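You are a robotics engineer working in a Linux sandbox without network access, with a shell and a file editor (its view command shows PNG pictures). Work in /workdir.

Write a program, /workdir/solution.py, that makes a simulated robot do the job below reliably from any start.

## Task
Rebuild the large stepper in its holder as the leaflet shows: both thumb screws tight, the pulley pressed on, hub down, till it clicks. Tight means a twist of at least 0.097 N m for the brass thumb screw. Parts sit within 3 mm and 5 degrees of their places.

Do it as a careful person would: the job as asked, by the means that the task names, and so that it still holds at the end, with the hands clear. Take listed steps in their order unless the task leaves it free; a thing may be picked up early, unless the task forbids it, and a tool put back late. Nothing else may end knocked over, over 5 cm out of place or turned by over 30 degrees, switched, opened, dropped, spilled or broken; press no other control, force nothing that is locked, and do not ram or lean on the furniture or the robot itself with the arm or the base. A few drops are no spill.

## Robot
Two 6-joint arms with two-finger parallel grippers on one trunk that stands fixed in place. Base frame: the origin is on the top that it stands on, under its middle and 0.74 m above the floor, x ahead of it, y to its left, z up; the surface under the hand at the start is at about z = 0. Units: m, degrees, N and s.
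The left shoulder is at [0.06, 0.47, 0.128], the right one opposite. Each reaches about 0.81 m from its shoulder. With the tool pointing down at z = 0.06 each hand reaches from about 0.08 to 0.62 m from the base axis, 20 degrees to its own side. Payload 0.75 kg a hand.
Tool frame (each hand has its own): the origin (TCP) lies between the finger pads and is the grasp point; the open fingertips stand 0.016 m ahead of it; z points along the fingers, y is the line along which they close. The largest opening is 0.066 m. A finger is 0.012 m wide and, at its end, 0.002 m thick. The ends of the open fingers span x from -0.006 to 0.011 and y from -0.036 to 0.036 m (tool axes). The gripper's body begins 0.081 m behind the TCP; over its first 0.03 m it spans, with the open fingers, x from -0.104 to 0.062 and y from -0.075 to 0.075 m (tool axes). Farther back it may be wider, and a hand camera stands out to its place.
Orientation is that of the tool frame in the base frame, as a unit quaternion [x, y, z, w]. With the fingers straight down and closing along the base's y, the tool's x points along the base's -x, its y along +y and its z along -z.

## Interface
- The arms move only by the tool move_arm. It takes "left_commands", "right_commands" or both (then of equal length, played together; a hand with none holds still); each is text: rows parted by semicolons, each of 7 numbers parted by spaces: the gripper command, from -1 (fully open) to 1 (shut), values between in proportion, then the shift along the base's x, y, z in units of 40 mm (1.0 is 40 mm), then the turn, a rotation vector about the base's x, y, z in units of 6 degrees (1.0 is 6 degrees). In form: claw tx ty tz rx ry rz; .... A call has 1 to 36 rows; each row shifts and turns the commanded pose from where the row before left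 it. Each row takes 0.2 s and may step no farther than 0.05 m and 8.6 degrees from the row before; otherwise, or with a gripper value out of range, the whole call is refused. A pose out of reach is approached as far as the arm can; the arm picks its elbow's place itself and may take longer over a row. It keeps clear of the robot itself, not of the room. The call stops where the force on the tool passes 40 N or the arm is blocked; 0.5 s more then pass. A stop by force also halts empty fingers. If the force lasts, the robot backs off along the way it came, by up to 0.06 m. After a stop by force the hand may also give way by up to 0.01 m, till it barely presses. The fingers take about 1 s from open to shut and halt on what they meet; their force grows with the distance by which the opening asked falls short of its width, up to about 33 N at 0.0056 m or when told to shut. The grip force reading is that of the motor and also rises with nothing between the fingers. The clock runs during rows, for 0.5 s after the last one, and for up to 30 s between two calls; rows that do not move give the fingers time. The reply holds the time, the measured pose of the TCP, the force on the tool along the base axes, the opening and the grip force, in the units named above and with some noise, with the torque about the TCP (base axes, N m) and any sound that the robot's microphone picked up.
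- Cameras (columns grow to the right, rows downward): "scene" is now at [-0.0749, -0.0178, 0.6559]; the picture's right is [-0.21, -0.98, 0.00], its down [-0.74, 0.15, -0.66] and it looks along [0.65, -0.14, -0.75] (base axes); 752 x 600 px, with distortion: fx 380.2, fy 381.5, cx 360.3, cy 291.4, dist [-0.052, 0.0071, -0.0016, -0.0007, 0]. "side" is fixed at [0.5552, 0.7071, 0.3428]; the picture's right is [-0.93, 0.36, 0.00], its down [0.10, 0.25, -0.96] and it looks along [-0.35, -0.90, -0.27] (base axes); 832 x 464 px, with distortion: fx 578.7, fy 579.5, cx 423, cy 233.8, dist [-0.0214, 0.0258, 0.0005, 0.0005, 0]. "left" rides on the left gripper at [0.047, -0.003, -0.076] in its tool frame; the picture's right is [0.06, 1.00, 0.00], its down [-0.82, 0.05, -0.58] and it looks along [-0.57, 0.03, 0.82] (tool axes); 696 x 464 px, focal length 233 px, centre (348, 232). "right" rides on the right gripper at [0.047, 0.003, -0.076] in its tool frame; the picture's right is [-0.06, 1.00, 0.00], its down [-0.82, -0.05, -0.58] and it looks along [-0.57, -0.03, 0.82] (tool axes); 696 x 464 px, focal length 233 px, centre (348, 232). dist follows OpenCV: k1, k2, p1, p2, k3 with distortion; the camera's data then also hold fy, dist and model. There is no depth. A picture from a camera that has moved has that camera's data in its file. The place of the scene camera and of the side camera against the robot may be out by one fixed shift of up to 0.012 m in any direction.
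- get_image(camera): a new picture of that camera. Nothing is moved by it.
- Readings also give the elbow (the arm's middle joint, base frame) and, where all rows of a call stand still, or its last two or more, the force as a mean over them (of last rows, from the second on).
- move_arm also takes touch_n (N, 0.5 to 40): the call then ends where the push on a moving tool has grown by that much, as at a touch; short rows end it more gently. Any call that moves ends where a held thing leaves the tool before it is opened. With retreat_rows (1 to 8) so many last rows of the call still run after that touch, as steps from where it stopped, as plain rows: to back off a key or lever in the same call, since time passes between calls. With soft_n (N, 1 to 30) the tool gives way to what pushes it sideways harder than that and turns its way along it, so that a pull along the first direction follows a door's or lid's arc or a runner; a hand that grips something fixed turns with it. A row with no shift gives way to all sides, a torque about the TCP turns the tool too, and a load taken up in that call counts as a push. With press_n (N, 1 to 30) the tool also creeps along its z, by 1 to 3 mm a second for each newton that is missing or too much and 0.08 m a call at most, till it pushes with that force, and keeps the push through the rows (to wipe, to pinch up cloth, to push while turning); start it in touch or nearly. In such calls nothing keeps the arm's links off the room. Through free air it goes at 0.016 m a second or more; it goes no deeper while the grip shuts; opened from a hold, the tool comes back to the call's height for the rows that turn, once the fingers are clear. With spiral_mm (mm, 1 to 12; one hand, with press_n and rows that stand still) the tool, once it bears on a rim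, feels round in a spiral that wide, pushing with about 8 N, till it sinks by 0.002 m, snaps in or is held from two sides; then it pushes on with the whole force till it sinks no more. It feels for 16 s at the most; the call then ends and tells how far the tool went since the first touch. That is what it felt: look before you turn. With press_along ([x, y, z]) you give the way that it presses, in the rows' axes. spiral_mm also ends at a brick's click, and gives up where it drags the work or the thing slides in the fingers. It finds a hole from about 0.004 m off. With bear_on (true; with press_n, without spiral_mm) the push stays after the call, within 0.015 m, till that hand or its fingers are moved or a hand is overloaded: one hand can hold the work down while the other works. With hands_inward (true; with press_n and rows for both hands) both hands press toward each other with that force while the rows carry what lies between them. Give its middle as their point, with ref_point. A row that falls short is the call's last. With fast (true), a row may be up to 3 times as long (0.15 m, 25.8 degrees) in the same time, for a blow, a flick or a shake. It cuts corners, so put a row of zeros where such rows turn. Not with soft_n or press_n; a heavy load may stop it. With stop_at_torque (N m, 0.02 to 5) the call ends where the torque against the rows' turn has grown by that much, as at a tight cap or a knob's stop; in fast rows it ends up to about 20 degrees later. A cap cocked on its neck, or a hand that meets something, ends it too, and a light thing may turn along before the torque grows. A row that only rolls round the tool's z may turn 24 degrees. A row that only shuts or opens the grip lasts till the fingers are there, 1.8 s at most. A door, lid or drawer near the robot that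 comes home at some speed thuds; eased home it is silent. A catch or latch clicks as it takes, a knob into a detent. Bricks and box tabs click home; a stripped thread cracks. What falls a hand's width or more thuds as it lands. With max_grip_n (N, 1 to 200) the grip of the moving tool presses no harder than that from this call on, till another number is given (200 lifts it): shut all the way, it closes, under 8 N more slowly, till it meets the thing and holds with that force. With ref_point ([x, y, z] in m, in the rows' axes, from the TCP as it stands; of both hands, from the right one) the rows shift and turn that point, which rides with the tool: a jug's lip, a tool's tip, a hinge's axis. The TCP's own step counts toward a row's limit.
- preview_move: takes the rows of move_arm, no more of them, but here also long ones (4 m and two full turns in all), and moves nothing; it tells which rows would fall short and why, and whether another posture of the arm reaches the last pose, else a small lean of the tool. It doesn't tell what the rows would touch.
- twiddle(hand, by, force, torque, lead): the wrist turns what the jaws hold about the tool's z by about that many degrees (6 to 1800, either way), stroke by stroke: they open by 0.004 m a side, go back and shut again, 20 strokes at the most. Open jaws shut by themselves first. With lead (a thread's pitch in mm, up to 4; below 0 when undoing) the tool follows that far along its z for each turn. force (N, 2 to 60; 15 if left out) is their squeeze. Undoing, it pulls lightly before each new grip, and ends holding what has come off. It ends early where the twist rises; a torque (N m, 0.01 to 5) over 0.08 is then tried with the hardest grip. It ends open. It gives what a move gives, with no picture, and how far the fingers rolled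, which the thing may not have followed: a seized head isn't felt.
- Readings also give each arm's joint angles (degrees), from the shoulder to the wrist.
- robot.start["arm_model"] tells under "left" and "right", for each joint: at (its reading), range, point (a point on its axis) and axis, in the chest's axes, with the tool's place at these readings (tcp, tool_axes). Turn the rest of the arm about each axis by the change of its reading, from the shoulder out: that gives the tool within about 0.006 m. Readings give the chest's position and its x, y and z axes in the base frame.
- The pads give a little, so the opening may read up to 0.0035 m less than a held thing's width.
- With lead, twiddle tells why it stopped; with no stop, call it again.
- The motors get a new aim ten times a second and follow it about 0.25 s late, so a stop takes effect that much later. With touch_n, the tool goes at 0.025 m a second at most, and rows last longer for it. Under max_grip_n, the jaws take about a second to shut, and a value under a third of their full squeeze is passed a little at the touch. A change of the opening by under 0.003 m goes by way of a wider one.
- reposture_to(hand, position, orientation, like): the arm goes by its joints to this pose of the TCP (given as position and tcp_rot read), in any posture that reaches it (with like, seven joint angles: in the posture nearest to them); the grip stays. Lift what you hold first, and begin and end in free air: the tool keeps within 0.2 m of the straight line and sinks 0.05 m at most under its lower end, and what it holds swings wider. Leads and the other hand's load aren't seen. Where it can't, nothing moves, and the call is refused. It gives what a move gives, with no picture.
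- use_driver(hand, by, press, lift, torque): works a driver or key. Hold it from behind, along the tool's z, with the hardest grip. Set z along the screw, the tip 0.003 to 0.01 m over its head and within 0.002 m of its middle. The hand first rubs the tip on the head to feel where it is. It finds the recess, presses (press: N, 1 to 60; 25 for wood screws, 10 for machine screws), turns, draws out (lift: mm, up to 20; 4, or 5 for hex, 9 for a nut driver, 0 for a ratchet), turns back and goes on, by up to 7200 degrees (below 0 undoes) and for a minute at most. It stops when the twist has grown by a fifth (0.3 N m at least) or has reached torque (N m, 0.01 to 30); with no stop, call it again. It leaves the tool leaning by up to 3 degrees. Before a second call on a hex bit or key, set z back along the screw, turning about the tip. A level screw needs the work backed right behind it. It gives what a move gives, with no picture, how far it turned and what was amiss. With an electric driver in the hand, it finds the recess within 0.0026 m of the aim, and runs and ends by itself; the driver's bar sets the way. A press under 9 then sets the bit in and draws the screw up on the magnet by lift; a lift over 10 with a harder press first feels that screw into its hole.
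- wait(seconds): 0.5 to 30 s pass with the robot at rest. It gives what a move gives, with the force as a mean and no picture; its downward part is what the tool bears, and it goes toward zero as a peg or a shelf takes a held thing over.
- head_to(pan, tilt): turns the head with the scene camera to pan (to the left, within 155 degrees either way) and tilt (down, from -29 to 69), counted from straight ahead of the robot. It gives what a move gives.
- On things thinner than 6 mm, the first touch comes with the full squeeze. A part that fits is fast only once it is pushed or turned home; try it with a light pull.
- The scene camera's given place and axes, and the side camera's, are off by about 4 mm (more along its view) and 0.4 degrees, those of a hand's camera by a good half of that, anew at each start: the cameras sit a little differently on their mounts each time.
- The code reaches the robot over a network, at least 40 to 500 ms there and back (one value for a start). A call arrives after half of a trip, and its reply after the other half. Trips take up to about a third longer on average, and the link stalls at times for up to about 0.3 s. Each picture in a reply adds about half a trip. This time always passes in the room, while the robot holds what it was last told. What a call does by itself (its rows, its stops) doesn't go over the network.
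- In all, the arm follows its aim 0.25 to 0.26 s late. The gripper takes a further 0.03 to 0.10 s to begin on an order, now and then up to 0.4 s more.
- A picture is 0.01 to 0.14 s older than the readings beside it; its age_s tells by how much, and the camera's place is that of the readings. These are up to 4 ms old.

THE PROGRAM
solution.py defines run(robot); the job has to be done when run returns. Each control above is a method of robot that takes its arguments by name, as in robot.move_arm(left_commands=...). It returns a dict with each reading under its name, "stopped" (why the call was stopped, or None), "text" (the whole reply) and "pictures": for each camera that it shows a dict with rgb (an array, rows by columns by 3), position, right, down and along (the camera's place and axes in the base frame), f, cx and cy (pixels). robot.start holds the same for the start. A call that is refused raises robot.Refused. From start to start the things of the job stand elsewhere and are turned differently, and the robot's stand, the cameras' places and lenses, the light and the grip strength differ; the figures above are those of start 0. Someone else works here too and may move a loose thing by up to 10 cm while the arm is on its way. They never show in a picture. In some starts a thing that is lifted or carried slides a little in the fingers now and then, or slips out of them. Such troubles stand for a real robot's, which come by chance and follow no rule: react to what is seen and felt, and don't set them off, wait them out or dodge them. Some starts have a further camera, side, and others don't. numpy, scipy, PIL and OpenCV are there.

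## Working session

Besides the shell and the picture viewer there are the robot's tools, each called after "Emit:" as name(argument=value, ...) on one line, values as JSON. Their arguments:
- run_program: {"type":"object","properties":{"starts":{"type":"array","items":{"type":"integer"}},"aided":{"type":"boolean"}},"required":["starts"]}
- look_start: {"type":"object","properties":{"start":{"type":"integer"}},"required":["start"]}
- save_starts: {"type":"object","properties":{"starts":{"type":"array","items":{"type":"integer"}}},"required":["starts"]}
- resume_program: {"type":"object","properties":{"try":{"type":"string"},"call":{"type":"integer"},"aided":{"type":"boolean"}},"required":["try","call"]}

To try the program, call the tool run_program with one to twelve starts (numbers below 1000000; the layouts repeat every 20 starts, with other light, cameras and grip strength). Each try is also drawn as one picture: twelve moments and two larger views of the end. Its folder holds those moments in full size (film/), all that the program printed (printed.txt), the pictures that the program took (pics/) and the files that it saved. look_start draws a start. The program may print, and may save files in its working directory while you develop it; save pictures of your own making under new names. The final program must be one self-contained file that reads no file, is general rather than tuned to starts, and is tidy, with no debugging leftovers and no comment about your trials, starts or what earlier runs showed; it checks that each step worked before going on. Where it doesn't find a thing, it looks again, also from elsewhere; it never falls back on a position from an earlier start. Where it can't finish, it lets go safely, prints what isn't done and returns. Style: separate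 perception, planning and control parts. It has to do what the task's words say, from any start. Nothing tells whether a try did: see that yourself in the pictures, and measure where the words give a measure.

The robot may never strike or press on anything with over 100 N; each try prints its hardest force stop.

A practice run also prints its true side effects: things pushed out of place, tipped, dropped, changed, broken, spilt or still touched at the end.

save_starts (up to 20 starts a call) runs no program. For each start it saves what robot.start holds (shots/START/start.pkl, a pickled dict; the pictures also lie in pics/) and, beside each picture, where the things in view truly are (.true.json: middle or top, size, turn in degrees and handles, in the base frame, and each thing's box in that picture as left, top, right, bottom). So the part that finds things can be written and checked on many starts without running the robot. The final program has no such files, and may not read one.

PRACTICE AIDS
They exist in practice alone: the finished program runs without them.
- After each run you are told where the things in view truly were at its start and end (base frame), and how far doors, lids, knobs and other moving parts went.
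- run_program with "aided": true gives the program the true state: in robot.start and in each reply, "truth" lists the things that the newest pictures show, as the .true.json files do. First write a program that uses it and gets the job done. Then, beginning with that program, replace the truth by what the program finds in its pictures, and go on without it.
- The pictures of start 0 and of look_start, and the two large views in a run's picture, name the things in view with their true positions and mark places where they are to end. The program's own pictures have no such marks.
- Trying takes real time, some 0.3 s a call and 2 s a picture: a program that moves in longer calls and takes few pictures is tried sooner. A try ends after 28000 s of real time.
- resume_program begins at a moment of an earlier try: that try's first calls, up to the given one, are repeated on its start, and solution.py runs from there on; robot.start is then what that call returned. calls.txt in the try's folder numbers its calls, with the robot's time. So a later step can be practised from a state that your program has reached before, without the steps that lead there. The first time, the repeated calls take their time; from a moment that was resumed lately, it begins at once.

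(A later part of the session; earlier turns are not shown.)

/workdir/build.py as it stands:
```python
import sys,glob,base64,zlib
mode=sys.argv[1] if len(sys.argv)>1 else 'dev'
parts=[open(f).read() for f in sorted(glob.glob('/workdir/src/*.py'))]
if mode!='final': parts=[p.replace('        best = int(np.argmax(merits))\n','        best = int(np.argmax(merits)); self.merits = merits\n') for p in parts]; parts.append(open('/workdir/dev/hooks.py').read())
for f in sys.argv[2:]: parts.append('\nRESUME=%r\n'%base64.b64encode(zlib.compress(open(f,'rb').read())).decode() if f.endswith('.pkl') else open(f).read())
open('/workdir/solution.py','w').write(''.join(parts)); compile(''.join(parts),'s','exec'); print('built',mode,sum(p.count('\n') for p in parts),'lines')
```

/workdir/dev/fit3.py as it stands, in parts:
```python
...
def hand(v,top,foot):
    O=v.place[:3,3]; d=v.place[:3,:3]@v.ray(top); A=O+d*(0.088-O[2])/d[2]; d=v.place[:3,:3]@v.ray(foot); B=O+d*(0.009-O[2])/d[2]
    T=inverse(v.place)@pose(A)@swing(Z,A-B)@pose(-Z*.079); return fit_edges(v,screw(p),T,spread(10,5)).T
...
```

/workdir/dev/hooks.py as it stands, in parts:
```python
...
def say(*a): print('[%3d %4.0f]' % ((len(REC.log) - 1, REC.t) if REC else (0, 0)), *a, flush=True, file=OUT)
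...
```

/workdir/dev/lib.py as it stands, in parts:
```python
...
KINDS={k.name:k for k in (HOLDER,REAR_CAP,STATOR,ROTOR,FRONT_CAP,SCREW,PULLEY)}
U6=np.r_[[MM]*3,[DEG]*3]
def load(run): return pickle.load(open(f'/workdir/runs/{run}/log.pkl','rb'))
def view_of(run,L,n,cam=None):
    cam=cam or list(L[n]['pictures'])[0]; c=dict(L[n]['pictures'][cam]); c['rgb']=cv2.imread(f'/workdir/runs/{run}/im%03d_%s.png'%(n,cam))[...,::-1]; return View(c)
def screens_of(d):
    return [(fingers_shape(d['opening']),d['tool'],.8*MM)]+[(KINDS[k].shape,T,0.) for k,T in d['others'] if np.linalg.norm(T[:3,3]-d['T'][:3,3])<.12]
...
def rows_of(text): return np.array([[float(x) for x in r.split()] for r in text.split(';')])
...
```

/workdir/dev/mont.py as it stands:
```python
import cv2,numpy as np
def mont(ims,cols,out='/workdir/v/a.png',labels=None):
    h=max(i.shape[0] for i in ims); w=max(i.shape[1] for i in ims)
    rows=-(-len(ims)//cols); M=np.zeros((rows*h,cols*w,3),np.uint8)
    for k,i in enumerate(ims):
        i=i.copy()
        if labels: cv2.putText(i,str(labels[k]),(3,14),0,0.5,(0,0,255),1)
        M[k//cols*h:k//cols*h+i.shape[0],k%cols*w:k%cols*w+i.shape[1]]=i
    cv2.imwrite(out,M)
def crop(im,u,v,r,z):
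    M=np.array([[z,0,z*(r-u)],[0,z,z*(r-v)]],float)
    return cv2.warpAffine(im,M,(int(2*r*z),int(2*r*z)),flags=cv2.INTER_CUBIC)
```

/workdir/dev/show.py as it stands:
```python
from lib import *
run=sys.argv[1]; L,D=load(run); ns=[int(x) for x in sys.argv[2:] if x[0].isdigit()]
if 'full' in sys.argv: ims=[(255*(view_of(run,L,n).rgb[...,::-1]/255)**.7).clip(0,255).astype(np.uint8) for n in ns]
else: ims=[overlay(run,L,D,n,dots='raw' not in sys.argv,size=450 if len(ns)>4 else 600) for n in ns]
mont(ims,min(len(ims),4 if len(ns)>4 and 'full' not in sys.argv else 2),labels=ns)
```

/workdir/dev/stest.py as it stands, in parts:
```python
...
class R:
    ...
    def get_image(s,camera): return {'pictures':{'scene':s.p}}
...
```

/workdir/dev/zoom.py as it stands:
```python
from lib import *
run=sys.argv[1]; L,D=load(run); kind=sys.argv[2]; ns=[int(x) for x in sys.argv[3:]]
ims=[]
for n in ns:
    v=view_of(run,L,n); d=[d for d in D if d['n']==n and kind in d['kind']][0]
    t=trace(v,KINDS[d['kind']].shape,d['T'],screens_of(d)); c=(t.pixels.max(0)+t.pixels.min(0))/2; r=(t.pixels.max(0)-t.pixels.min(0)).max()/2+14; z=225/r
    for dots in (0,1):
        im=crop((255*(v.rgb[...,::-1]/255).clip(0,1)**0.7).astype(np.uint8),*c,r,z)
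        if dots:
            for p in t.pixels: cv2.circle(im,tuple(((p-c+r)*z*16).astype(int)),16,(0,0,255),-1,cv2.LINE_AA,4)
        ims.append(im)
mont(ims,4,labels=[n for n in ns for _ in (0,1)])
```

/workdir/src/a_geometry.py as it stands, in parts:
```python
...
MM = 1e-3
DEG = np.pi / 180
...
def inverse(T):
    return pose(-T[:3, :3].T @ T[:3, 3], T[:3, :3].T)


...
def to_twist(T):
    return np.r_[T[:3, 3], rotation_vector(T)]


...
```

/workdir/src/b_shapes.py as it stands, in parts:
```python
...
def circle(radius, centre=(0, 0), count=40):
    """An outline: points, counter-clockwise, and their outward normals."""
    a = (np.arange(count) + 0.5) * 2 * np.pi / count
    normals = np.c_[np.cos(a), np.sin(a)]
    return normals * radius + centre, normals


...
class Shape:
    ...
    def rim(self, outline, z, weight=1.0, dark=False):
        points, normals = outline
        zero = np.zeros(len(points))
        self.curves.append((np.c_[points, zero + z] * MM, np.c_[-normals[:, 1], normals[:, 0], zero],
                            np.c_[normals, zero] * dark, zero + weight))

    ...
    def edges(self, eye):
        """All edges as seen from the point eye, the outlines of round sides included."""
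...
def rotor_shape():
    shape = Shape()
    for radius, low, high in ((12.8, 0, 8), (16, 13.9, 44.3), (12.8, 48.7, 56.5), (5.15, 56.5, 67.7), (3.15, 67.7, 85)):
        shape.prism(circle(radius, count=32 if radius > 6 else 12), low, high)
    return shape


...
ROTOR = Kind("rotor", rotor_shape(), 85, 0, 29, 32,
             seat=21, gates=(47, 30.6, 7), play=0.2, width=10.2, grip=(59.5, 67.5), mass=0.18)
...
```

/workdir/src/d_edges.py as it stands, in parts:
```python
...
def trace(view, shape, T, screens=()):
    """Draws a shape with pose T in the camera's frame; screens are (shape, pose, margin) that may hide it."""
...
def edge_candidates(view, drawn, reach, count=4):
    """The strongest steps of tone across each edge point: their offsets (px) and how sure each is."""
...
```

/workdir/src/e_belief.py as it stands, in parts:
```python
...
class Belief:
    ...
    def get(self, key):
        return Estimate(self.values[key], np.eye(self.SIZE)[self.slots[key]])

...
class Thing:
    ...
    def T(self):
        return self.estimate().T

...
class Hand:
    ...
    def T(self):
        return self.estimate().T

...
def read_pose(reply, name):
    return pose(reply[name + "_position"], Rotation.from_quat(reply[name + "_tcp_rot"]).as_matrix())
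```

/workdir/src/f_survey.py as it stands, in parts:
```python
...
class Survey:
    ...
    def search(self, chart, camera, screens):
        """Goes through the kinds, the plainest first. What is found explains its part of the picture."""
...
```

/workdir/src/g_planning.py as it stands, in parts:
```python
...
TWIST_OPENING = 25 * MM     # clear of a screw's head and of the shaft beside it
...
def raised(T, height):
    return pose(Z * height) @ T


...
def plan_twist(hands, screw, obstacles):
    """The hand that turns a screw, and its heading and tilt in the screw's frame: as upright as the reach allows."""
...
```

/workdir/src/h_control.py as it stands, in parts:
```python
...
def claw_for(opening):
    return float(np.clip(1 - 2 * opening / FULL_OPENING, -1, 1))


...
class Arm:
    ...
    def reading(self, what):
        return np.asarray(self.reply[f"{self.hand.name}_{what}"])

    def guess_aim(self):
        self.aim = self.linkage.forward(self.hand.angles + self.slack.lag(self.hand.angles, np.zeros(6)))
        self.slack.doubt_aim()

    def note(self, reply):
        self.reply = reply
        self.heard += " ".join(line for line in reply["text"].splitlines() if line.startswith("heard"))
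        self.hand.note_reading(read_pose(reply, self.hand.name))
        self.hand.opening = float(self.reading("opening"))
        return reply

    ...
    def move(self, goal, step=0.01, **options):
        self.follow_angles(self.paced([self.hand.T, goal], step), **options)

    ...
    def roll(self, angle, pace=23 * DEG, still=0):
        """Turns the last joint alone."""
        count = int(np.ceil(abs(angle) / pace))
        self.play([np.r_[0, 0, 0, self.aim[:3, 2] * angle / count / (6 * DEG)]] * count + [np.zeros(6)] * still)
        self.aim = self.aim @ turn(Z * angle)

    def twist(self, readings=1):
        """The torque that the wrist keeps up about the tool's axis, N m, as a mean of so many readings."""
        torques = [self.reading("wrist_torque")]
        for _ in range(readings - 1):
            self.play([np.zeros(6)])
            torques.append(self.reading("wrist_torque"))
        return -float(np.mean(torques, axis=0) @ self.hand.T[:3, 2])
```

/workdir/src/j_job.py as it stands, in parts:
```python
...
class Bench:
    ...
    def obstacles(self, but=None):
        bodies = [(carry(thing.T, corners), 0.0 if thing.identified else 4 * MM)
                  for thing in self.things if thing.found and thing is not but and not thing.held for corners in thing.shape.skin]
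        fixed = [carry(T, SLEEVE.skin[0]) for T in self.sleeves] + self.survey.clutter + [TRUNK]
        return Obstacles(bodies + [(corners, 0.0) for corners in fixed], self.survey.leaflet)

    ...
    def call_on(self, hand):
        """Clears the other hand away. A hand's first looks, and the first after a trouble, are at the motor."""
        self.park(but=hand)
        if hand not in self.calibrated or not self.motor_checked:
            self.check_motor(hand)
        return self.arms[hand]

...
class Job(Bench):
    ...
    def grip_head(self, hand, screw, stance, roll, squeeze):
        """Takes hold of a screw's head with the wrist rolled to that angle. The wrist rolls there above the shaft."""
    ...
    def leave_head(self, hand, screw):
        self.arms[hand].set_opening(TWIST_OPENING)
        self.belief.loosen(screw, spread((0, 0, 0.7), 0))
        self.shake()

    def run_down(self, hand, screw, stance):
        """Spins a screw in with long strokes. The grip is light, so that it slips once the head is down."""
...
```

```bash
cd /workdir; grep -E "LOWER stator|TROUBLE|SETTLE|PICK stator" runs/017_start319/trace.txt | sed -n 1,18p | cut -c1-130; echo; grep -E "LOWER rotor|TROUBLE|SETTLE rot|PICK rotor|IDENT rot|let_go..'rot|PUT" runs/017_start305/trace.txt | sed -n 1,42p | cut -c1-130; echo;  grep -E "LOWER rotor|TROUBLE|SETTLE rot|PICK rotor|IDENT rot|let_go..'rot|PUT" runs/017_start313/trace.txt | sed -n 1,12p | cut -c1-130
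```

```text
[ 32   64] SETTLE rear end cap [-0.6 -0.2  0.7  0.5  0.8 -0.2]
[ 34   72] PICK stator left at [347. 206.  10.] tilt 0 slant 0/0 cost 0.03 [-46.  15. 106.   5.  55.   8.]
[ 53  100] LOWER stator to [-0.2 -0.3 -3.5] got [ 2.  -0.6  3.2 -0.2 -1.  -0.3]
[ 61  108] LOWER stator to [-0.3 -0.2 -3.5] got [ 1.8 -1.   3.  -0.4 -0.7 -0.3]
[ 69  116] LOWER stator to [-0.2 -0.7 -3.5] got [ 1.6 -1.3  3.  -0.3 -0.6 -0.3]
[ 75  123] LOWER stator to [ 0.2  0.5 -3.5] got [ 3.   0.4  3.6  0.3 -0.9 -0.2]
[ 81  129] LOWER stator to [-0.7 -0.1 -3.5] got [ 1.4 -1.2  3.  -0.5 -0.5 -0.3]
[ 85  133] LOWER stator to [ 0.6 -0.4 -3.5] got [ 1.3 -0.4  3.2 -0.3 -0.4 -0.1]
[ 89  137] LOWER stator to [-0.1  0.6 -3.5] got [ 2.   0.3  3.3  0.2 -0.5 -0.1]
[ 93  142] LOWER stator to [-0.5 -0.6 -3.5] got [ 1.3 -1.2  2.8 -0.6 -0.3 -0.2]
[ 93  142] TROUBLE the stator doesn't go in
[106  167] LOWER stator to [-0.1  0.1 -3.5] got [ 1.  -0.4  0.7 -0.  -0.4 -0.2]
[110  172] SETTLE stator [ 0.8 -0.2  0.7  0.4  0.2  0.2]
[172  289] SETTLE rotor [ 0.4  0.6  2.2 -0.5 -0.5  0. ]
[200  339] SETTLE front end cap [ 0.3 -0.2  0.5 -0.2 -0.1  0.4]
[225  378] SETTLE thumb screw [-0.   1.   4.9  0.2 -0.2 -0. ]
[254  423] SETTLE thumb screw [0.  0.6 4.5 0.2 0.2 0. ]
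[517  838] TROUBLE no hand can take the pulley

[ 74  124] IDENT rotor False False [174. -24.  33.] tilt 0 yaw 0 [0.54]
[ 76  128] IDENT rotor True True [175. -23.  30.] tilt 1 yaw 0 [0.67]
[ 76  128] PICK rotor right at [174. -23.   2.] tilt 0 slant 10/10 cost 0.08 [77. 19. 94. -1. 54.  0.]
[ 93  150] LOWER rotor to [-0.1  0.  41. ] got [-0.7  1.  42.4 -0.1  0.2  0. ]
[ 95  152] LOWER rotor to [-0.1  0.  34.6] got [-0.3  1.3 36.4  0.   0.2 -0. ]
[ 97  154] LOWER rotor to [ 0.  -0.1 24.5] got [-1.6  1.2 29.4 -0.   0.4  0. ]
[101  157] LOWER rotor to [ 0.1 -0.1 24.6] got [-0.4  0.5 26.3  0.1  0.2 -0. ]
[103  160] LOWER rotor to [ 0.  -0.1 11. ] got [-0.6  0.5 12.7  0.2  0.6  0. ]
[105  162] LOWER rotor to [ 0.  -0.1  1. ] got [-0.3  0.4  6.   0.7  1.  -0. ]
[109  165] LOWER rotor to [ 0.1 -0.   1. ] got [ 3.5 -2.7 -2.  -4.4 -6.3  0. ]
[109  165] == let_go ['rotor']
[113  170] TROUBLE the rotor isn't down on its seat
[120  186] IDENT rotor True True [401. -61.  55.] tilt 1 yaw -19 [0.64]
[120  186] PICK rotor right at [401. -61.  25.] tilt 0 slant 10/10 cost 0.08 [50. 30. 72.  2. 64. -8.]
[135  203] LOWER rotor to [ 0.  0. 41.] got [ 1.  -0.4 41.6 -0.2 -0.4 -0. ]
[137  206] LOWER rotor to [-0.1  0.1 34.6] got [ 0.3  0.5 31.7  0.  -0.   0. ]
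[139  208] LOWER rotor to [ 0.1 -0.2 24.6] got [ 2.  -2.  23.4 -2.4 -2.1  0. ]
[141  210] LOWER rotor to [-0.1 -0.1 11. ] got [ 0.3  0.1  9.6 -0.3 -0.1  0. ]
[143  212] LOWER rotor to [0.1 0.  1. ] got [ 1.2 -1.2  2.1 -1.9 -1.5 -0. ]
[145  214] LOWER rotor to [-0.3  0.1 -5. ] got [ 3.6 -4.3 -3.5 -5.1 -4.4 -0. ]
[145  214] == let_go ['rotor']
[149  218] TROUBLE the rotor isn't down on its seat
[156  234] IDENT rotor True True [400. -61.  55.] tilt 1 yaw -34 [0.67]
[156  234] PICK rotor right at [400. -61.  25.] tilt 0 slant 10/10 cost 0.08 [52. 30. 72. -2. 64.  9.]
[166  246] == let_go ['rotor']
[170  250] TROUBLE the rotor has slid in the fingers
[177  266] IDENT rotor True True [399. -62.  55.] tilt 1 yaw -34 [0.68]
[177  266] PICK rotor right at [399. -62.  26.] tilt 0 slant 10/10 cost 0.08 [52. 29. 72. -2. 64.  9.]
[198  288] LOWER rotor to [-0.   0.1 41. ] got [ 1.2 -0.4 39.2  0.1 -0.1 -0. ]
[200  290] LOWER rotor to [-0.   0.1 24.6] got [ 0.1  0.7 26.1  0.2  0.1 -0. ]
[202  292] LOWER rotor to [-0.1  0.  11. ] got [ 0.7  0.5 12.3  0.4  0.  -0. ]
[204  294] LOWER rotor to [-0.  0.  1.] got [ 2.9 -2.5 -2.3 -3.8 -5.7 -0. ]
[204  294] == let_go ['rotor']
[208  299] TROUBLE the rotor isn't down on its seat
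[215  314] IDENT rotor True True [400. -63.  55.] tilt 1 yaw -19 [0.65]
[215  314] PICK rotor right at [399. -63.  25.] tilt 0 slant 10/10 cost 0.07 [50. 30. 72.  2. 64. -8.]
[230  333] LOWER rotor to [-0.   0.1 41. ] got [ 3.1 -3.5 35.5 -5.6 -5.5 -0. ]
[232  335] LOWER rotor to [-0.  -0.1 24.6] got [-0.1 -0.7 24.1 -0.5 -0.1 -0. ]
[234  338] LOWER rotor to [ 0.3 -0.1 11. ] got [ 1.7 -2.  15.1 -1.5 -1.2  0. ]
[236  340] LOWER rotor to [ 0.2 -0.2  1. ] got [ 1.6 -2.2  3.3 -2.2 -1.7  0. ]
[238  342] LOWER rotor to [ 0. -0. -5.] got [-2.2  1.7 -2.2  0.2  0.6  0. ]
[238  342] == let_go ['rotor']

[ 62   96] IDENT rotor True True [497. 215.  32.] tilt 1 yaw 0 [0.63 0.41 0.4  0.34]
[ 62   96] PICK rotor left at [497. 215.   3.] tilt 0 slant 0/0 cost 0.01 [-29.  33.  70.  -4.  77.   6.]
[ 79  118] LOWER rotor to [-0.1 -0.  41. ] got [ 0.3  1.3 42.7 -0.   0.3 -0. ]
[ 81  120] LOWER rotor to [ 0.1 -0.1 34.6] got [ 0.3  1.6 36.7  0.1  0.2  0. ]
[ 83  122] LOWER rotor to [ 0.   0.1 24.6] got [ 0.2  1.1 25.7 -0.2  0.1  0. ]
[ 85  124] LOWER rotor to [ 0.  -0.1 11. ] got [ 0.4  0.6 11.4 -0.1  0.1  0. ]
[ 87  126] LOWER rotor to [ 0.  -0.1  1. ] got [ 0.3  0.8  2.4 -0.   0.1  0. ]
[ 89  128] LOWER rotor to [-0.  0. -5.] got [-0.3  1.8 -2.2  0.8  0.8 -0. ]
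[ 89  128] == let_go ['rotor']
[ 93  133] TROUBLE the rotor isn't down on its seat
[100  149] IDENT rotor True True [311.  59.  51.] tilt 1 yaw -24 [0.76]
[100  149] SETTLE rotor [-0.1 -0.4  0.9  0.1  0.1 -0. ]
```

```bash
cd /workdir/dev; python zoom.py 017_start305 rotor 105 109 113 120 && python - <<'E'
import cv2
a=cv2.imread('/workdir/v/a.png'); print(a.shape); cv2.imwrite('/workdir/v/a.png',cv2.resize(a,None,fx=.8,fy=.8,interpolation=cv2.INTER_AREA))
E
grep -E "^\[(105|107|109|113|120) .* rotor  " ../runs/017_start305/trace.txt | cut -c1-150
```

```text
(900, 1800, 3)
[105  162]    r rotor         sup 0.64 vis  80 sur 1.2 ok  d[ 0.2 -0.3  1.5  0.6 -0.4  0. ] seat[-0.4  0.5  6.   0.7  1.  -0. ]
[107  163]    r rotor         sup 0.61 vis  80 sur 0.4 ok  d[-0.1 -0.1 -0.2 -0.1  0.  -0. ] seat[-0.1 -0.  12.1 -0.1  0.1  0. ]
[109  165]    r rotor         sup 0.73 vis  60 sur 1.7 ok  d[-1.9 -4.2 -5.  -7.3  2.5  0. ] seat[ 3.3 -2.8 -1.9 -4.3 -6.3  0. ]
[113  170]    r rotor         sup 0.55 vis  72 sur 0.8 meh d[ 0.1 -0.5 -0.1  0.4  0.5  0. ] seat[ 4.  -2.8 -2.  -4.7 -5.8 -0. ]
[120  186]    r rotor         sup 0.66 vis  79 sur 1.8 ok  d[ 0.7  3.   6.8  8.3 -2.9  0.1] seat[ 0.9 -1.1  4.5  0.3  1.5 -0. ]
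```

View /workdir/v/a.png

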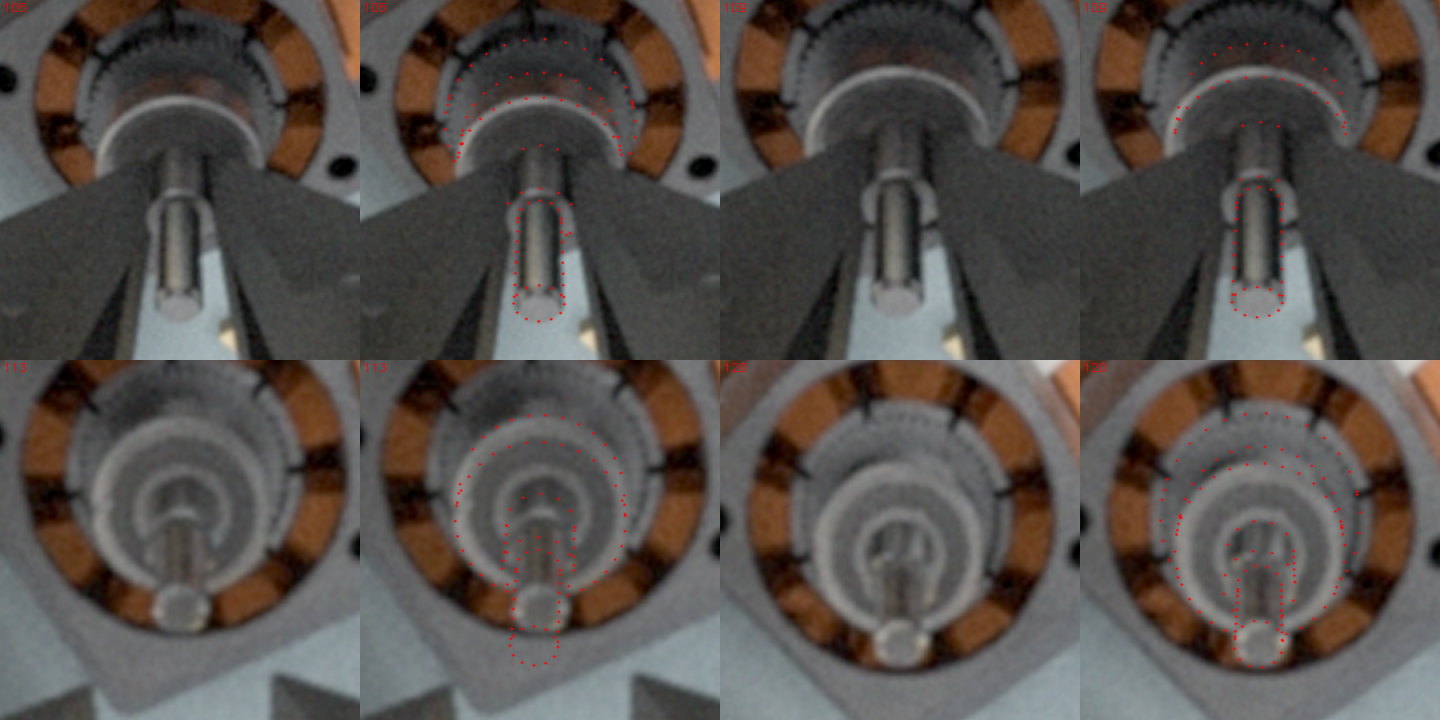

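```bash
cd /workdir/dev; cat > curves.py <<'E'
from lib import *
name=sys.argv[1]; kind=[k for k in KINDS.values() if name in k.name][0]
sh=rotor_shape() if kind is ROTOR else kind.shape
extra=eval(sys.argv[2]) if len(sys.argv)>2 else []
for r,z in extra: sh.rim(circle(r,count=24),z,1.0)
acc={}
for run in sorted(glob.glob('/workdir/runs/017_*'))+sorted(glob.glob('/workdir/runs/016_*')):
    run=run.split('/')[-1]; L,D=load(run); ds=[d for d in D if d['kind']==kind.name and d['sup']>.66]
    for d in ds[:22:2]:
        if np.linalg.norm(to_twist(inverse(d['prior'])@d['T'])/U6)>2: continue
        v=view_of(run,L,d['n']); t=trace(v,sh,d['T'],screens_of(d))
        if len(t.pixels)<10: continue
        f,s=edge_candidates(v,t,2.5); q=np.sqrt(s)*np.exp(-.5*(f/.7)**2); k=np.argmax(s,1); best=f[np.arange(len(k)),k]; sb=s[np.arange(len(k)),k]
        rad=t.edges.points*[1,1,0]; rad/=np.linalg.norm(rad,axis=1,keepdims=True)+1e-9
        g=np.einsum('ni,nij,nj->n',t.normals,t.motion[:,:,:3],rad)*MM
        for c in np.unique(t.edges.curve):
            m=(t.edges.curve==c); p=t.edges.points[m]; key=(round(np.linalg.norm(p[0,:2])/MM),round(p[0,2]/MM,1) if c<len(sh.curves) else 'wall%d'%((c-len(sh.curves))//2))
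            acc.setdefault(key,[]).append([t.weights[m].sum(),t.weights[m]@q.max(1)[m],(sb*best*g)[m].sum(),(sb*g*g)[m].sum()])
for k,a in sorted(acc.items(),key=str):
    a=np.array(a); print(k,'n',len(a),'w %.1f sup %.2f dr %.2f'%(a[:,0].mean(),a[:,1].sum()/a[:,0].sum(),a[:,2].sum()/(a[:,3].sum()+1e-9)))
E
python curves.py rotor "[(10.9,56.5),(6.9,56.5)]"
```

```text
(11, np.float64(56.5)) n 115 w 13.4 sup 0.70 dr 0.14
(13, 'wall0') n 10 w 2.1 sup 0.61 dr 0.24
(13, 'wall2') n 222 w 0.7 sup 0.60 dr 0.04
(13, np.float64(0.0)) n 52 w 8.3 sup 0.75 dr -0.11
(13, np.float64(48.7)) n 118 w 13.1 sup 0.79 dr 0.05
(13, np.float64(56.5)) n 118 w 14.8 sup 0.69 dr 0.02
(13, np.float64(8.0)) n 23 w 4.2 sup 0.72 dr 0.04
(16, 'wall1') n 170 w 5.5 sup 0.81 dr 0.07
(16, np.float64(13.9)) n 68 w 9.8 sup 0.70 dr 0.10
(16, np.float64(44.3)) n 88 w 16.0 sup 0.65 dr -0.04
(3, 'wall4') n 269 w 5.0 sup 0.87 dr -0.05
(3, np.float64(67.7)) n 123 w 4.6 sup 0.72 dr -0.02
(3, np.float64(85.0)) n 134 w 9.3 sup 0.68 dr -0.01
(5, 'wall3') n 73 w 1.0 sup 0.64 dr -0.07
(5, np.float64(56.5)) n 106 w 3.9 sup 0.69 dr 0.08
(5, np.float64(67.7)) n 128 w 6.3 sup 0.63 dr -0.18
(7, np.float64(56.5)) n 109 w 10.0 sup 0.72 dr -0.09
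```

```bash
cd /workdir; for s in 302 310 304; do echo "== $s"; grep -B7 -A0 -E "TROUBLE (the .* arm|the .* slid|the .* where)" runs/017_start$s/trace.txt | grep -E "PICK|move|TROUBLE|IDENT|==|--" | sed -e 's/ lag .* open/ open/' | cut -c1-125; done; echo; echo "in-hand jumps:"; python - <<'E'
import re,glob
for f in sorted(glob.glob('/workdir/runs/01[67]_*/trace.txt')):
    held=None; out=[]
    for l in open(f):
        m=re.search(r'PICK (.*) (left|right) at',l)
        if m: held=m.group(1); n0=int(l[1:4]); go=False
        if 'set_in' in l or 'put_down' in l: go=True
        if 'let_go' in l or 'TROUBLE' in l: held=None
        m=re.search(r'^\[ *(\d+) .*   [lr] (.*?) +sup (\S+) .* d\[(.*?)\]',l)
        if held and m and m.group(2)==held:
            d=[float(x) for x in m.group(4).split()]
            if (sum(x*x for x in d[:3])**.5>4.5 or max(abs(d[3]),abs(d[4]))>6.5) and int(m.group(1))-n0>6: out.append('%s@%s%s%s'%(held[:5],m.group(1),'*' if go else '',[round(x) for x in d]))
    print(f[14:26],' '.join(out).replace(', ',','))
E
```

```text
== 302
[ 22   43] == let_go ['rear end cap']
[ 23   44]  move l pos [475.5 262.8  35.4] open 55.9
[ 25   47]  move l pos [477.1 262.   66.4] open 66.0
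[ 26   47] TROUBLE the rear end cap has slid in the fingers
--
[ 54  100] IDENT stator False False [194. 278.  24.] tilt 0 yaw 169 [0.23 0.27]
[ 55  105]  move l pos [211.8 280.4 113.4] open 66.0
[ 56  105] IDENT stator False False [194. 278.  24.] tilt 0 yaw 169 [0.31 0.29]
[ 57  111]  move l pos [184.3 260.3 112.3] open 66.0
[ 58  111] IDENT stator False False [194. 278.  24.] tilt 0 yaw 169 [0.27 0.26]
[ 58  111] TROUBLE the stator isn't where it was seen
--
[106  199]  move r pos [ 258.4 -165.1  110.9] open 9.2
[107  199] == set_in ['rotor']
[108  202] TROUBLE the right arm was stopped: stopped in row 11 (right hand): the held thing left the tool; the commanded pos
--
[150  265]  move r pos [259.8 -75.1  53.3] open 66.0
[152  267]  move r pos [260.4 -75.9  35.3] open 66.0
[155  271] TROUBLE the right arm was stopped: stopped in row 7 (right hand): the held thing left the tool; the commanded pose
== 310
[287  550] TROUBLE the left arm was stopped: stopped in row 4 (left hand): the held thing left the tool; the commanded pose i
== 304
[ 37   72] IDENT stator False False [445. 332.  25.] tilt 5 yaw 133 [0.24 0.22]
[ 38   78]  move l pos [461.1 345.9 112.6] open 66.1
[ 39   78] IDENT stator False False [445. 332.  25.] tilt 5 yaw 133 [0.25 0.23]
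[ 40   85]  move l pos [447.9 312.4 111.6] open 66.1
[ 41   85] IDENT stator False False [445. 332.  25.] tilt 5 yaw 133 [0.28 0.23]
[ 41   85] TROUBLE the stator isn't where it was seen

in-hand jumps:
016_start300 
016_start303 stato@45*[0,0,-5,0,-1,0]
016_start307 
016_start311 
016_start314 rotor@76[0,-3,-22,0,0,0]
016_start317 
017_start301 rear @24*[0,1,-5,1,1,0]
017_start302 rear @21[1,-1,-5,3,0,0] stato@77*[0,1,-5,2,0,1]
017_start304 
017_start305 rotor@109*[-2,-4,-5,-7,2,0] rotor@145*[-3,-7,0,-7,2,0] rotor@165[-1,-3,-5,-6,1,0] rotor@204*[-2,-3,-5,-6,2,0] rotor@230*[-1,-5,-4,-8,2,0] rotor@234*[-1,-4,2,-2,0,0]
017_start306 
017_start308 
017_start309 
017_start310 
017_start312 
017_start313 stato@52*[-2,0,-6,0,3,0]
017_start314 stato@48*[1,0,-5,0,-2,0]
017_start319 
```

```bash
cd /workdir; grep -E "^\[(10[89]|11[0-9]|12[0-2]) " runs/017_start302/trace.txt | grep -E "PICK|TROUBLE|IDENT|SURVEY rot|== doubt" | cut -c1-140;  grep -E "^\[(27[0-9]|28[0-9]|29[0-9]|30[0-9]) " runs/017_start310/trace.txt | grep -E "PICK|TROUBLE|IDENT|SURVEY thu|== |LOWER" | cut -c1-140; echo; for s in 301 302 304 305 306 308 310 312 313 314 319; do echo -n "$s "; grep -E "FIRM" runs/017_start$s/trace.txt | awk '{for(i=1;i<=NF;i++) if($i=="FIRM") printf "%s/%s/t%s ", $(i+1),$(i+3),$(i+7)}'; grep -E "^.* ROLL 20 " runs/017_start$s/trace.txt | awk '{for(i=1;i<=NF;i++) if($i=="grip") {s+=$(i+1);n++}} END {print "grip",s/n,"rolls",n}'; done
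```

```text
[108  202] TROUBLE the right arm was stopped: stopped in row 11 (right hand): the held thing left the tool; the commanded pose is now the me
[108  202] == doubt ['rotor']
[112  209] SURVEY rotor [ 261. -167.   33.] tilt 0 yaw -0 score 0.61 guises 2
[116  218] IDENT rotor True True [ 261. -167.   36.] tilt 0 yaw -0 [0.75 0.38 0.42]
[116  218] PICK rotor right at [ 261. -166.    7.] tilt 0 slant 20/20 cost 0.25 [ 57.  -4. 126.  -1.  37.  -4.]
[287  550] TROUBLE the left arm was stopped: stopped in row 4 (left hand): the held thing left the tool; the commanded pose is now the measu
[287  550] == recover []
[291  558] == tighten ['thumb screw']
[291  558] == check_motor []

301 0.099/0.084/t0 0.105/0.084/t0 0.100/0.084/t0 0.118/0.087/t0 0.110/0.087/t0 0.066/0.087/t0 grip 24.8444 rolls 18
302 0.098/0.105/t0 0.113/0.105/t0 0.102/0.105/t0 0.118/0.109/t0 0.130/0.109/t0 0.100/0.109/t0 grip 33.0267 rolls 15
304 0.121/0.092/t4 0.102/0.092/t4 0.146/0.092/t4 0.105/0.092/t0 0.138/0.092/t0 0.122/0.092/t0 grip 32.8529 rolls 17
305 0.106/0.088/t0 0.083/0.088/t0 0.110/0.088/t0 0.097/0.083/t2 0.138/0.083/t2 0.104/0.083/t2 grip 32.9083 rolls 12
306 0.125/0.081/t8 0.098/0.081/t8 0.099/0.081/t8 0.120/0.094/t0 0.118/0.094/t0 0.062/0.094/t0 grip 23.05 rolls 14
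308 0.118/0.093/t4 0.099/0.093/t4 0.082/0.093/t4 0.087/0.098/t0 0.091/0.098/t0 0.061/0.098/t0 0.175/0.098/t0 grip 29.975 rolls 20
310 0.094/0.096/t0 0.080/0.096/t0 0.108/0.096/t0 0.065/0.093/t0 0.058/0.093/t0 0.089/0.093/t0 0.078/0.093/t0 0.054/0.093/t0 grip 24.0027 rolls 37
312 0.110/0.088/t2 0.117/0.088/t2 0.112/0.088/t2 0.095/0.094/t0 0.114/0.094/t0 0.105/0.094/t0 grip 33.1 rolls 16
313 0.069/0.092/t0 0.135/0.092/t0 0.125/0.092/t0 0.103/0.093/t0 0.099/0.093/t0 0.091/0.093/t0 grip 25.0308 rolls 13
314 0.109/0.113/t0 0.097/0.113/t0 0.096/0.113/t0 0.063/0.104/t0 0.118/0.104/t0 0.089/0.104/t0 grip 30.1176 rolls 17
319 0.088/0.086/t0 0.087/0.086/t0 0.074/0.086/t0 0.084/0.086/t0 0.088/0.086/t0 0.067/0.089/t0 0.069/0.089/t0 0.121/0.089/t0 grip 27.9667 rolls 27
```

```bash
cd /workdir/dev; cat > twist_stats.py <<'E'
from lib import *
for run in sorted(glob.glob('/workdir/runs/%s_*'%sys.argv[1])):
    run=run.split('/')[-1]; L,D=load(run); seq=[]; free=[]; k=0
    tq=lambda e,h: -np.array(e[h+'_wrist_torque'])@read_pose(e,h)[:3,2]
    for n,e in enumerate(L):
        for h in 'left','right':
            t=e['kw'].get(h+'_commands')
            if not t: continue
            r=rows_of(t)
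            if 'max_grip_n' in e['kw']: k=0
            if r[0,0]>.99 and np.abs(r[:,1:4]).max()==0 and np.linalg.norm(r[0,4:])>0:
                if len(r)>8: free.append(tq(e,h))
                elif len(r)==4 and n+2<len(L):
                    k+=1; seq.append([k,e[h+'_grasp_force']]+[tq(L[n+j],h) for j in range(3)]+[np.linalg.norm(e[h+'_contact_force'][:2])])
    if seq:
        a=np.array(seq); f=np.mean(free[:6]+free[7:13])
        print(run,'grip %.0f free %.3f n %d'%(a[:,1].mean(),f,len(a)),'first roll',(a[a[:,0]==1,2:5].mean(0)-f).round(3).tolist(),'later',(a[a[:,0]>1,2:5].mean(0)-f).round(3).tolist(),'sd1 %.3f Flat %.1f'%(a[:,2].std(),a[:,5].mean()))
E
python twist_stats.py 017; cat x_probe.py scr.py; grep -E "== tighten" ../runs/017_start306/trace.txt ../runs/017_start310/trace.txt
```

```text
017_start301 grip 25 free 0.080 n 18 first roll [0.089, 0.036, 0.038] later [0.133, 0.065, 0.06] sd1 0.042 Flat 4.3
017_start302 grip 33 free 0.112 n 15 first roll [0.078, 0.022, 0.014] later [0.144, 0.073, 0.061] sd1 0.043 Flat 2.5
017_start304 grip 33 free 0.089 n 17 first roll [0.175, 0.077, 0.061] later [0.154, 0.07, 0.05] sd1 0.065 Flat 4.7
017_start305 grip 33 free 0.080 n 12 first roll [0.134, 0.067, 0.049] later [0.157, 0.076, 0.079] sd1 0.054 Flat 6.8
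017_start306 grip 23 free 0.093 n 14 first roll [0.091, 0.054, 0.053] later [0.123, 0.075, 0.062] sd1 0.036 Flat 5.2
017_start308 grip 30 free 0.098 n 20 first roll [0.098, 0.038, 0.039] later [0.114, 0.074, 0.063] sd1 0.053 Flat 6.0
017_start310 grip 24 free 0.092 n 38 first roll [0.07, 0.015, 0.023] later [0.085, 0.039, 0.032] sd1 0.057 Flat 3.2
017_start312 grip 33 free 0.093 n 16 first roll [0.111, 0.05, 0.024] later [0.155, 0.077, 0.059] sd1 0.053 Flat 3.9
017_start313 grip 25 free 0.088 n 13 first roll [0.102, 0.062, 0.043] later [0.164, 0.075, 0.064] sd1 0.053 Flat 2.4
017_start314 grip 30 free 0.099 n 17 first roll [0.119, 0.059, 0.04] later [0.133, 0.074, 0.064] sd1 0.046 Flat 5.6
017_start319 grip 28 free 0.090 n 27 first roll [0.106, 0.049, 0.028] later [0.09, 0.051, 0.036] sd1 0.046 Flat 3.1

def _roll(arm, angle, pace, torque):
    count = int(np.ceil(abs(angle) / pace)); r0 = arm.hand.angles[5]
    row = np.r_[arm.claw, 0, 0, 0, arm.aim[:3, 2] * angle / count / (6 * DEG)]
    r = arm.note(arm.robot.move_arm(**{arm.hand.name + '_commands': '; '.join([' '.join('%.5f' % v for v in row)] * count)}, stop_at_torque=torque))
    if r['stopped']: arm.aim = arm.linkage.forward(arm.hand.angles)
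    else: arm.aim = arm.aim @ turn(Z * angle)
    say('TROLL %.0f pace %.0f thr %.2f -> %.1f twist %.3f lag %.2f pos %s open %.1f grip %.1f F %s' % (angle / DEG, pace / DEG, torque, (arm.hand.angles[5] - r0) / DEG, arm.twist(), (arm.linkage.solve(arm.aim) - arm.hand.angles)[5] / DEG, np.round(arm.hand.T[:3, 3] * 1e3, 1), arm.hand.opening * 1e3, arm.reading('grasp_force'), arm.reading('contact_force')), (r['stopped'] or '')[:90])
    if r['stopped']: arm.relax()
    return r['stopped']
def _exp(job):
    for screw, trials in ((job.screws[1], [(10, 300, 23, .03), (10, 300, 23, .05), (33, 300, 23, .08), (33, 300, 12, .08), (33, 200, 6, .05)]),
                          (job.screws[0], [(10, 200, 12, .04), (10, 40, 4, .07), (16, 40, 4, .07), (16, 40, 4, .1), (33, 40, 4, .1), (33, 40, 4, .14), (33, 40, 4, .2), (33, 40, 4, .28), (33, 40, 4, .4)])):
        plan = plan_twist(job.hands, screw, job.obstacles(but=screw)); hand = plan.hand; arm = job.call_on(hand)
        for sq, angle, pace, thr in trials:
            say('TRIAL', sq)
            job.reach_for(hand, screw, plan.grip @ pose((-2 * MM * (angle < 100), 0, 0)), TWIST_OPENING, [job.front])
            arm.set_opening(0, sq if sq < 33 else 200)
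            _roll(arm, angle * DEG, pace * DEG, thr)
            arm.set_opening(TWIST_OPENING)
            arm.move(raised(hand.T, 0.025), 0.008)
            job.belief.loosen(screw, spread((0, 0, 0.7), 0)); job.shake()
Job.run = _exp
from lib import *
run=sys.argv[1]; L,D=load(run); last=None; a=int(sys.argv[2]) if len(sys.argv)>2 else 0
for n,e in enumerate(L):
    if n<a: continue
    k=e['kw']
    for h in('left','right'):
        t=k.get(h+'_commands')
        if t:
            r=rows_of(t)
            if np.abs(r[:,1:4]).max()==0 and np.abs(r[:,4:]).max()>0 and r[0,0]>0: print(n,'   roll %.0f'%(np.linalg.norm(r[:,4:].sum(0))*6),'grip',e[h+'_grasp_force'],'tw',e[h+'_wrist_torque'][2],(e['stopped'] or '')[:20])
    if e['call']=='get_image' and e.get('truth'):
        s=[(t['name'][:9],t['centre'] if 'screw' in t['name'] else '',t['yaw']) for t in e['truth'] if t['name'] in('brass thumb screw','rear end cap','front end cap','wound stator','motor holder')]
        s=sorted(s,key=lambda x:(x[0],x[1][1] if x[1] else 0))
        if s!=last: print(n,s)
        last=s
../runs/017_start306/trace.txt:[181  262] == tighten ['thumb screw']
../runs/017_start306/trace.txt:[291  410] == tighten ['thumb screw']
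../runs/017_start310/trace.txt:[199  384] == tighten ['thumb screw']
../runs/017_start310/trace.txt:[291  558] == tighten ['thumb screw']
../runs/017_start310/trace.txt:[346  642] == tighten ['thumb screw']
```

```bash
cd /workdir/dev; cat > x_tight.py <<'E'

def _yaw(job, hand, screw):
    r = job.robot.get_image(camera='scene'); p = screw.T[:2, 3]
    s = [t for t in r.get('truth', []) if t['name'] == 'brass thumb screw']
    return min(s, key=lambda t: np.linalg.norm(np.array(t['centre'][:2]) - p))['yaw'] if s else None
def _exp(job):
    for k, screw in enumerate(job.screws):
        _, hand, *stance = plan_twist(job.hands, screw, job.obstacles(but=screw)); arm = job.call_on(hand)
        job.turns_left[screw] = 2170 * DEG if k == 0 else 2240 * DEG
        job.run_down(hand, screw, stance); free = np.mean(job.free_twists[hand])
        say('X down', _yaw(job, hand, screw), 'free %.3f' % free)
        def stroke(n, angle, pace):
            job.grip_head(hand, screw, stance, hand.angles[5] if hand.angles[5] < 30 * DEG else -job.STROKE / 2, 200)
            out = []
            for _ in range(n):
                arm.roll(angle * DEG, pace * DEG); t = arm.twist() - free; out.append('%.2f@%s' % (t, _yaw(job, hand, screw)))
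            g = arm.reading('grasp_force'); job.leave_head(hand, screw); say('X', angle, pace, 'grip', g, ' '.join(out), 'end', _yaw(job, hand, screw))
        if k == 0:
            stroke(16, 5, 5); stroke(8, 5, 5)
            for _ in range(4): stroke(3, 20, 5)
            for _ in range(2): stroke(3, 20, 20)
            stroke(10, -5, 5)
        else:
            for _ in range(2): stroke(3, 20, 20)
            for _ in range(2): stroke(3, 20, 2)
            for tq in (0.1, 0.13, 0.2):
                job.grip_head(hand, screw, stance, hand.angles[5] if hand.angles[5] < 30 * DEG else -job.STROKE / 2, 200)
                r = arm.note(job.robot.twiddle(hand=hand.name, by=40, force=60, torque=tq)); arm.guess_aim(); arm.claw = claw_for(TWIST_OPENING)
                say('X twiddle', tq, _yaw(job, hand, screw), r['stopped'], [l for l in r['text'].split('\n') if not l.startswith(('t:', 'left_', 'right_', 'chest', 'head', 'truth'))])
                job.leave_head(hand, screw)
        arm.move(raised(hand.T, 0.03), 0.008)
Job.run = _exp
E
cd ..; python build.py dev dev/x_tight.py runs/017_start306/check181.pkl
```

```text
built dev 2361 lines
```

Emit:
resume_program(try="017_start306", call=181, aided=true)

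```text
start 306: the program ran to its end; ended at 533 s after 274 calls; force stops 0; side effects: none; picture: runs/018_start306/film.png
truly, at the start (base frame, m): motor holder middle [0.419, -0.038, 0.009], turned -4.0 degrees; rear end cap middle [0.267, 0.201, 0.018], turned -117.0 degrees; wound stator middle [0.435, 0.147, 0.029], turned 107.0 degrees; toothed rotor middle [0.223, -0.026, 0.043], turned -42.0 degrees; front end cap middle [0.154, -0.244, 0.01], turned 123.0 degrees; brass thumb screw middle [0.425, -0.306, 0.049], turned -91.0 degrees; brass thumb screw middle [0.365, -0.305, 0.049], turned -91.0 degrees; blue belt pulley middle [0.231, -0.288, 0.009], turned -71.0 degrees; large stepper parts board middle [0.338, 0.144, 0.005], turned -90.0 degrees; large stepper parts board middle [0.361, -0.253, 0.022], turned -91.0 degrees; large stepper leaflet middle [0.612, -0.103, 0.133], turned -89.0 degrees; orange t-shirt middle [0.353, 0.492, 0.048], its own corners (two of the hem, then the upper outer ends) [[0.447, 0.501, 0.008], [0.343, 0.473, 0.006], [0.434, 0.621, 0.016], [0.422, 0.433, 0.005]], the middle of its top edge [0.243, 0.525, 0.009], 12% lying open
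truly, at the end (base frame, m): motor holder middle [0.419, -0.038, 0.009], turned -4.0 degrees; rear end cap middle [0.42, -0.042, 0.021], turned -4.0 degrees; wound stator middle [0.42, -0.038, 0.048], turned -5.0 degrees; toothed rotor middle [0.42, -0.038, 0.064], turned -46.0 degrees; front end cap middle [0.42, -0.038, 0.076], turned 175.0 degrees; brass thumb screw middle [0.443, -0.018, 0.061], turned -84.0 degrees; brass thumb screw middle [0.397, -0.058, 0.066], turned -2.0 degrees; blue belt pulley middle [0.231, -0.288, 0.009], turned -71.0 degrees; large stepper leaflet middle [0.612, -0.103, 0.133], turned -89.0 degrees; large stepper parts board middle [0.36, -0.254, 0.022], turned -91.0 degrees; large stepper parts board middle [0.338, 0.144, 0.005], turned -90.0 degrees; orange t-shirt middle [0.353, 0.492, 0.048], its own corners (two of the hem, then the upper outer ends) [[0.447, 0.501, 0.008], [0.343, 0.473, 0.006], [0.434, 0.621, 0.016], [0.422, 0.433, 0.005]], the middle of its top edge [0.243, 0.525, 0.009], 12% lying open; white laundry basket middle [0.455, 0.515, 0.043], turned -90.0 degrees; green t-shirt middle [0.561, 0.521, 0.05], its own corners (two of the hem, then the upper outer ends) [[0.463, 0.564, 0.006], [0.495, 0.545, 0.005], [0.464, 0.481, 0.034], [0.465, 0.496, 0.008]], the middle of its top edge [0.62, 0.5, 0.082], 13% lying open
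  try: _run(REC)
         ~~~~^^^^^
  File "solution.py", line 2224, in run
    Job(robot).run()
    ~~~~~~~~~~~~~~^^
  File "solution.py", line 2337, in _exp
    job.run_down(hand, screw, stance); free = np.mean(job.free_twists[hand])
    ~~~~~~~~~~~~^^^^^^^^^^^^^^^^^^^^^
  File "solution.py", line 2130, in run_down
    self.grip_head(hand, screw, stance, -self.STROKE / 2, 10)
    ~~~~~~~~~~~~~~^^^^^^^^^^^^^^^^^^^^^^^^^^^^^^^^^^^^^^^^^^^
  File "solution.py", line 2118, in grip_head
    raise Trouble("the fingers missed the thumb screw")
<run_path>.Trouble: the fingers missed the thumb screw

END left 3 twists [] calls 275 robot 533 s real 753 s cpu 13 s
```

```bash
cd /workdir; grep -E "\] X " runs/018_start306/trace.txt | cut -c1-260; grep -v "  miss" runs/018_start306/trace.txt | grep -B16 "TROUBLE" | cut -c1-170; cd dev; python show.py 018_start306 $(grep -E "thumb screw +sup" ../runs/018_start306/trace.txt | tail -2 | cut -c2-4)
```

```text
[ 70  368] X down -55.0 free 0.080
[111  393] X 5 5 grip 23.0 0.11@-56.0 0.11@-58.0 0.13@-62.0 0.19@-66.0 0.18@-69.0 0.19@-72.0 0.19@-75.0 0.15@-75.0 0.07@-76.0 0.12@-76.0 0.09@-76.0 0.14@-76.0 0.20@-77.0 0.16@-77.0 0.12@-78.0 0.11@-78.0 end -77.0
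[134  406] X 5 5 grip 23.3 0.05@-77.0 0.12@-77.0 0.17@-78.0 0.17@-78.0 0.14@-79.0 0.06@-79.0 0.04@-79.0 0.08@-79.0 end -79.0
[145  414] X 20 5 grip 23.0 0.11@-80.0 0.14@-81.0 0.10@-81.0 end -81.0
[156  422] X 20 5 grip 23.1 0.14@-81.0 0.19@-82.0 0.14@-82.0 end -82.0
[175  439] X 20 5 grip 23.0 0.11@-82.0 0.18@-83.0 0.02@-83.0 end -82.0
[188  448] X 20 5 grip 22.7 0.20@-83.0 0.16@-84.0 0.07@-84.0 end -84.0
[199  455] X 20 20 grip 22.9 0.15@-84.0 0.14@-85.0 0.12@-85.0 end -85.0
[212  463] X 20 20 grip 22.6 0.20@-85.0 0.15@-85.0 0.12@-85.0 end -85.0
[241  482] X -5 5 grip 22.9 -0.30@-83.0 -0.29@-83.0 -0.10@-83.0 -0.16@-82.0 -0.14@-82.0 -0.09@-82.0 -0.22@-82.0 -0.22@-82.0 -0.11@-82.0 -0.07@-82.0 end -82.0
[263  518]    r front end cap sup 0.82 vis  88 sur 1.3 ok  d[ 0.3 -0.3  0.6 -0.   0.2 -0.9] seat[ 0.4 -0.3  0.7  0.   0.2 -0.6]
[264  521]  move r pos [394.2 -57.3 104.1] lag [ 0.22 -1.68 -5.97 -1.11  4.76  0.3 ] F [-6.7 -9.6 -3. ] open 25.0
[265  521]    r thumb screw   sup 0.81 vis  31 sur 0.2 ok  d[-0.1 -0.   0.  -0.   0.1 -0. ] seat[-0.1  0.   3.7  0.1  0.3  0. ]
[265  521]    r front end cap sup 0.82 vis  90 sur 0.9 ok  d[ 0.1 -0.   0.2 -0.1 -0.  -0.2] seat[ 0.2 -0.1  0.4 -0.1  0.1 -0.6]
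[266  523]  move r pos [395.8 -55.8 102.1] lag [ 0.26 -1.17 -4.77 -1.16  4.14 -0.39] F [-8.8 -8.9  6.7] open 25.3
[267  523]    r thumb screw   sup 0.80 vis  30 sur 0.5 ok  d[ 0.1 -0.  -0.2  0.   0.1  0. ] seat[0.  0.  3.4 0.1 0.3 0. ]
[267  523]    r front end cap sup 0.81 vis  89 sur 0.5 ok  d[-0.1  0.  -0.2 -0.1  0.  -0. ] seat[-0.  -0.1  0.  -0.   0.1 -0.5]
[268  524]  move r pos [395.7 -55.7 102.3] lag [ 0.11 -1.58 -3.97 -0.91  3.33 -0.39] F [-0.2  0.8 11.7] open 25.6
[269  524]    r thumb screw   sup 0.82 vis  30 sur 0.5 ok  d[-0.2  0.   0.1 -0.1  0.1 -0. ] seat[-0.2  0.1  3.7  0.   0.3 -0. ]
[269  524]    r front end cap sup 0.80 vis  89 sur 0.5 ok  d[-0.1  0.1  0.  -0.   0.  -0. ] seat[-0.1  0.   0.2 -0.   0.1 -0.6]
[270  526]  move r pos [395.9 -55.7 102.1] lag [ 0.15 -0.14 -4.05 -1.03  3.5  -0.33] F [-10.8 -12.2  17. ] open 25.6
[271  526]    r thumb screw   sup 0.81 vis  30 sur 0.2 ok  d[-0.1 -0.  -0.   0.   0.   0. ] seat[-0.1 -0.   3.6  0.1  0.3  0. ]
[271  526]    r front end cap sup 0.81 vis  89 sur 0.5 ok  d[ 0.   0.1  0.1 -0.   0.  -0. ] seat[ 0.   0.   0.2 -0.   0.1 -0.6]
[272  527]  move r pos [395.8 -55.8 102. ] lag [ 0.09 -0.09 -4.22 -0.9   3.7  -0.39] F [-10.4 -11.6  17.6] open 25.6
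[273  527]    r thumb screw   sup 0.79 vis  30 sur 0.3 ok  d[-0.1 -0.1  0.1 -0.   0.1  0. ] seat[-0.1 -0.   3.7  0.1  0.4  0. ]
[273  527]    r front end cap sup 0.82 vis  89 sur 0.5 ok  d[ 0.   0.1  0.1 -0.   0.   0. ] seat[ 0.   0.   0.3 -0.   0.1 -0.5]
[274  533] TROUBLE the fingers missed the thumb screw
```

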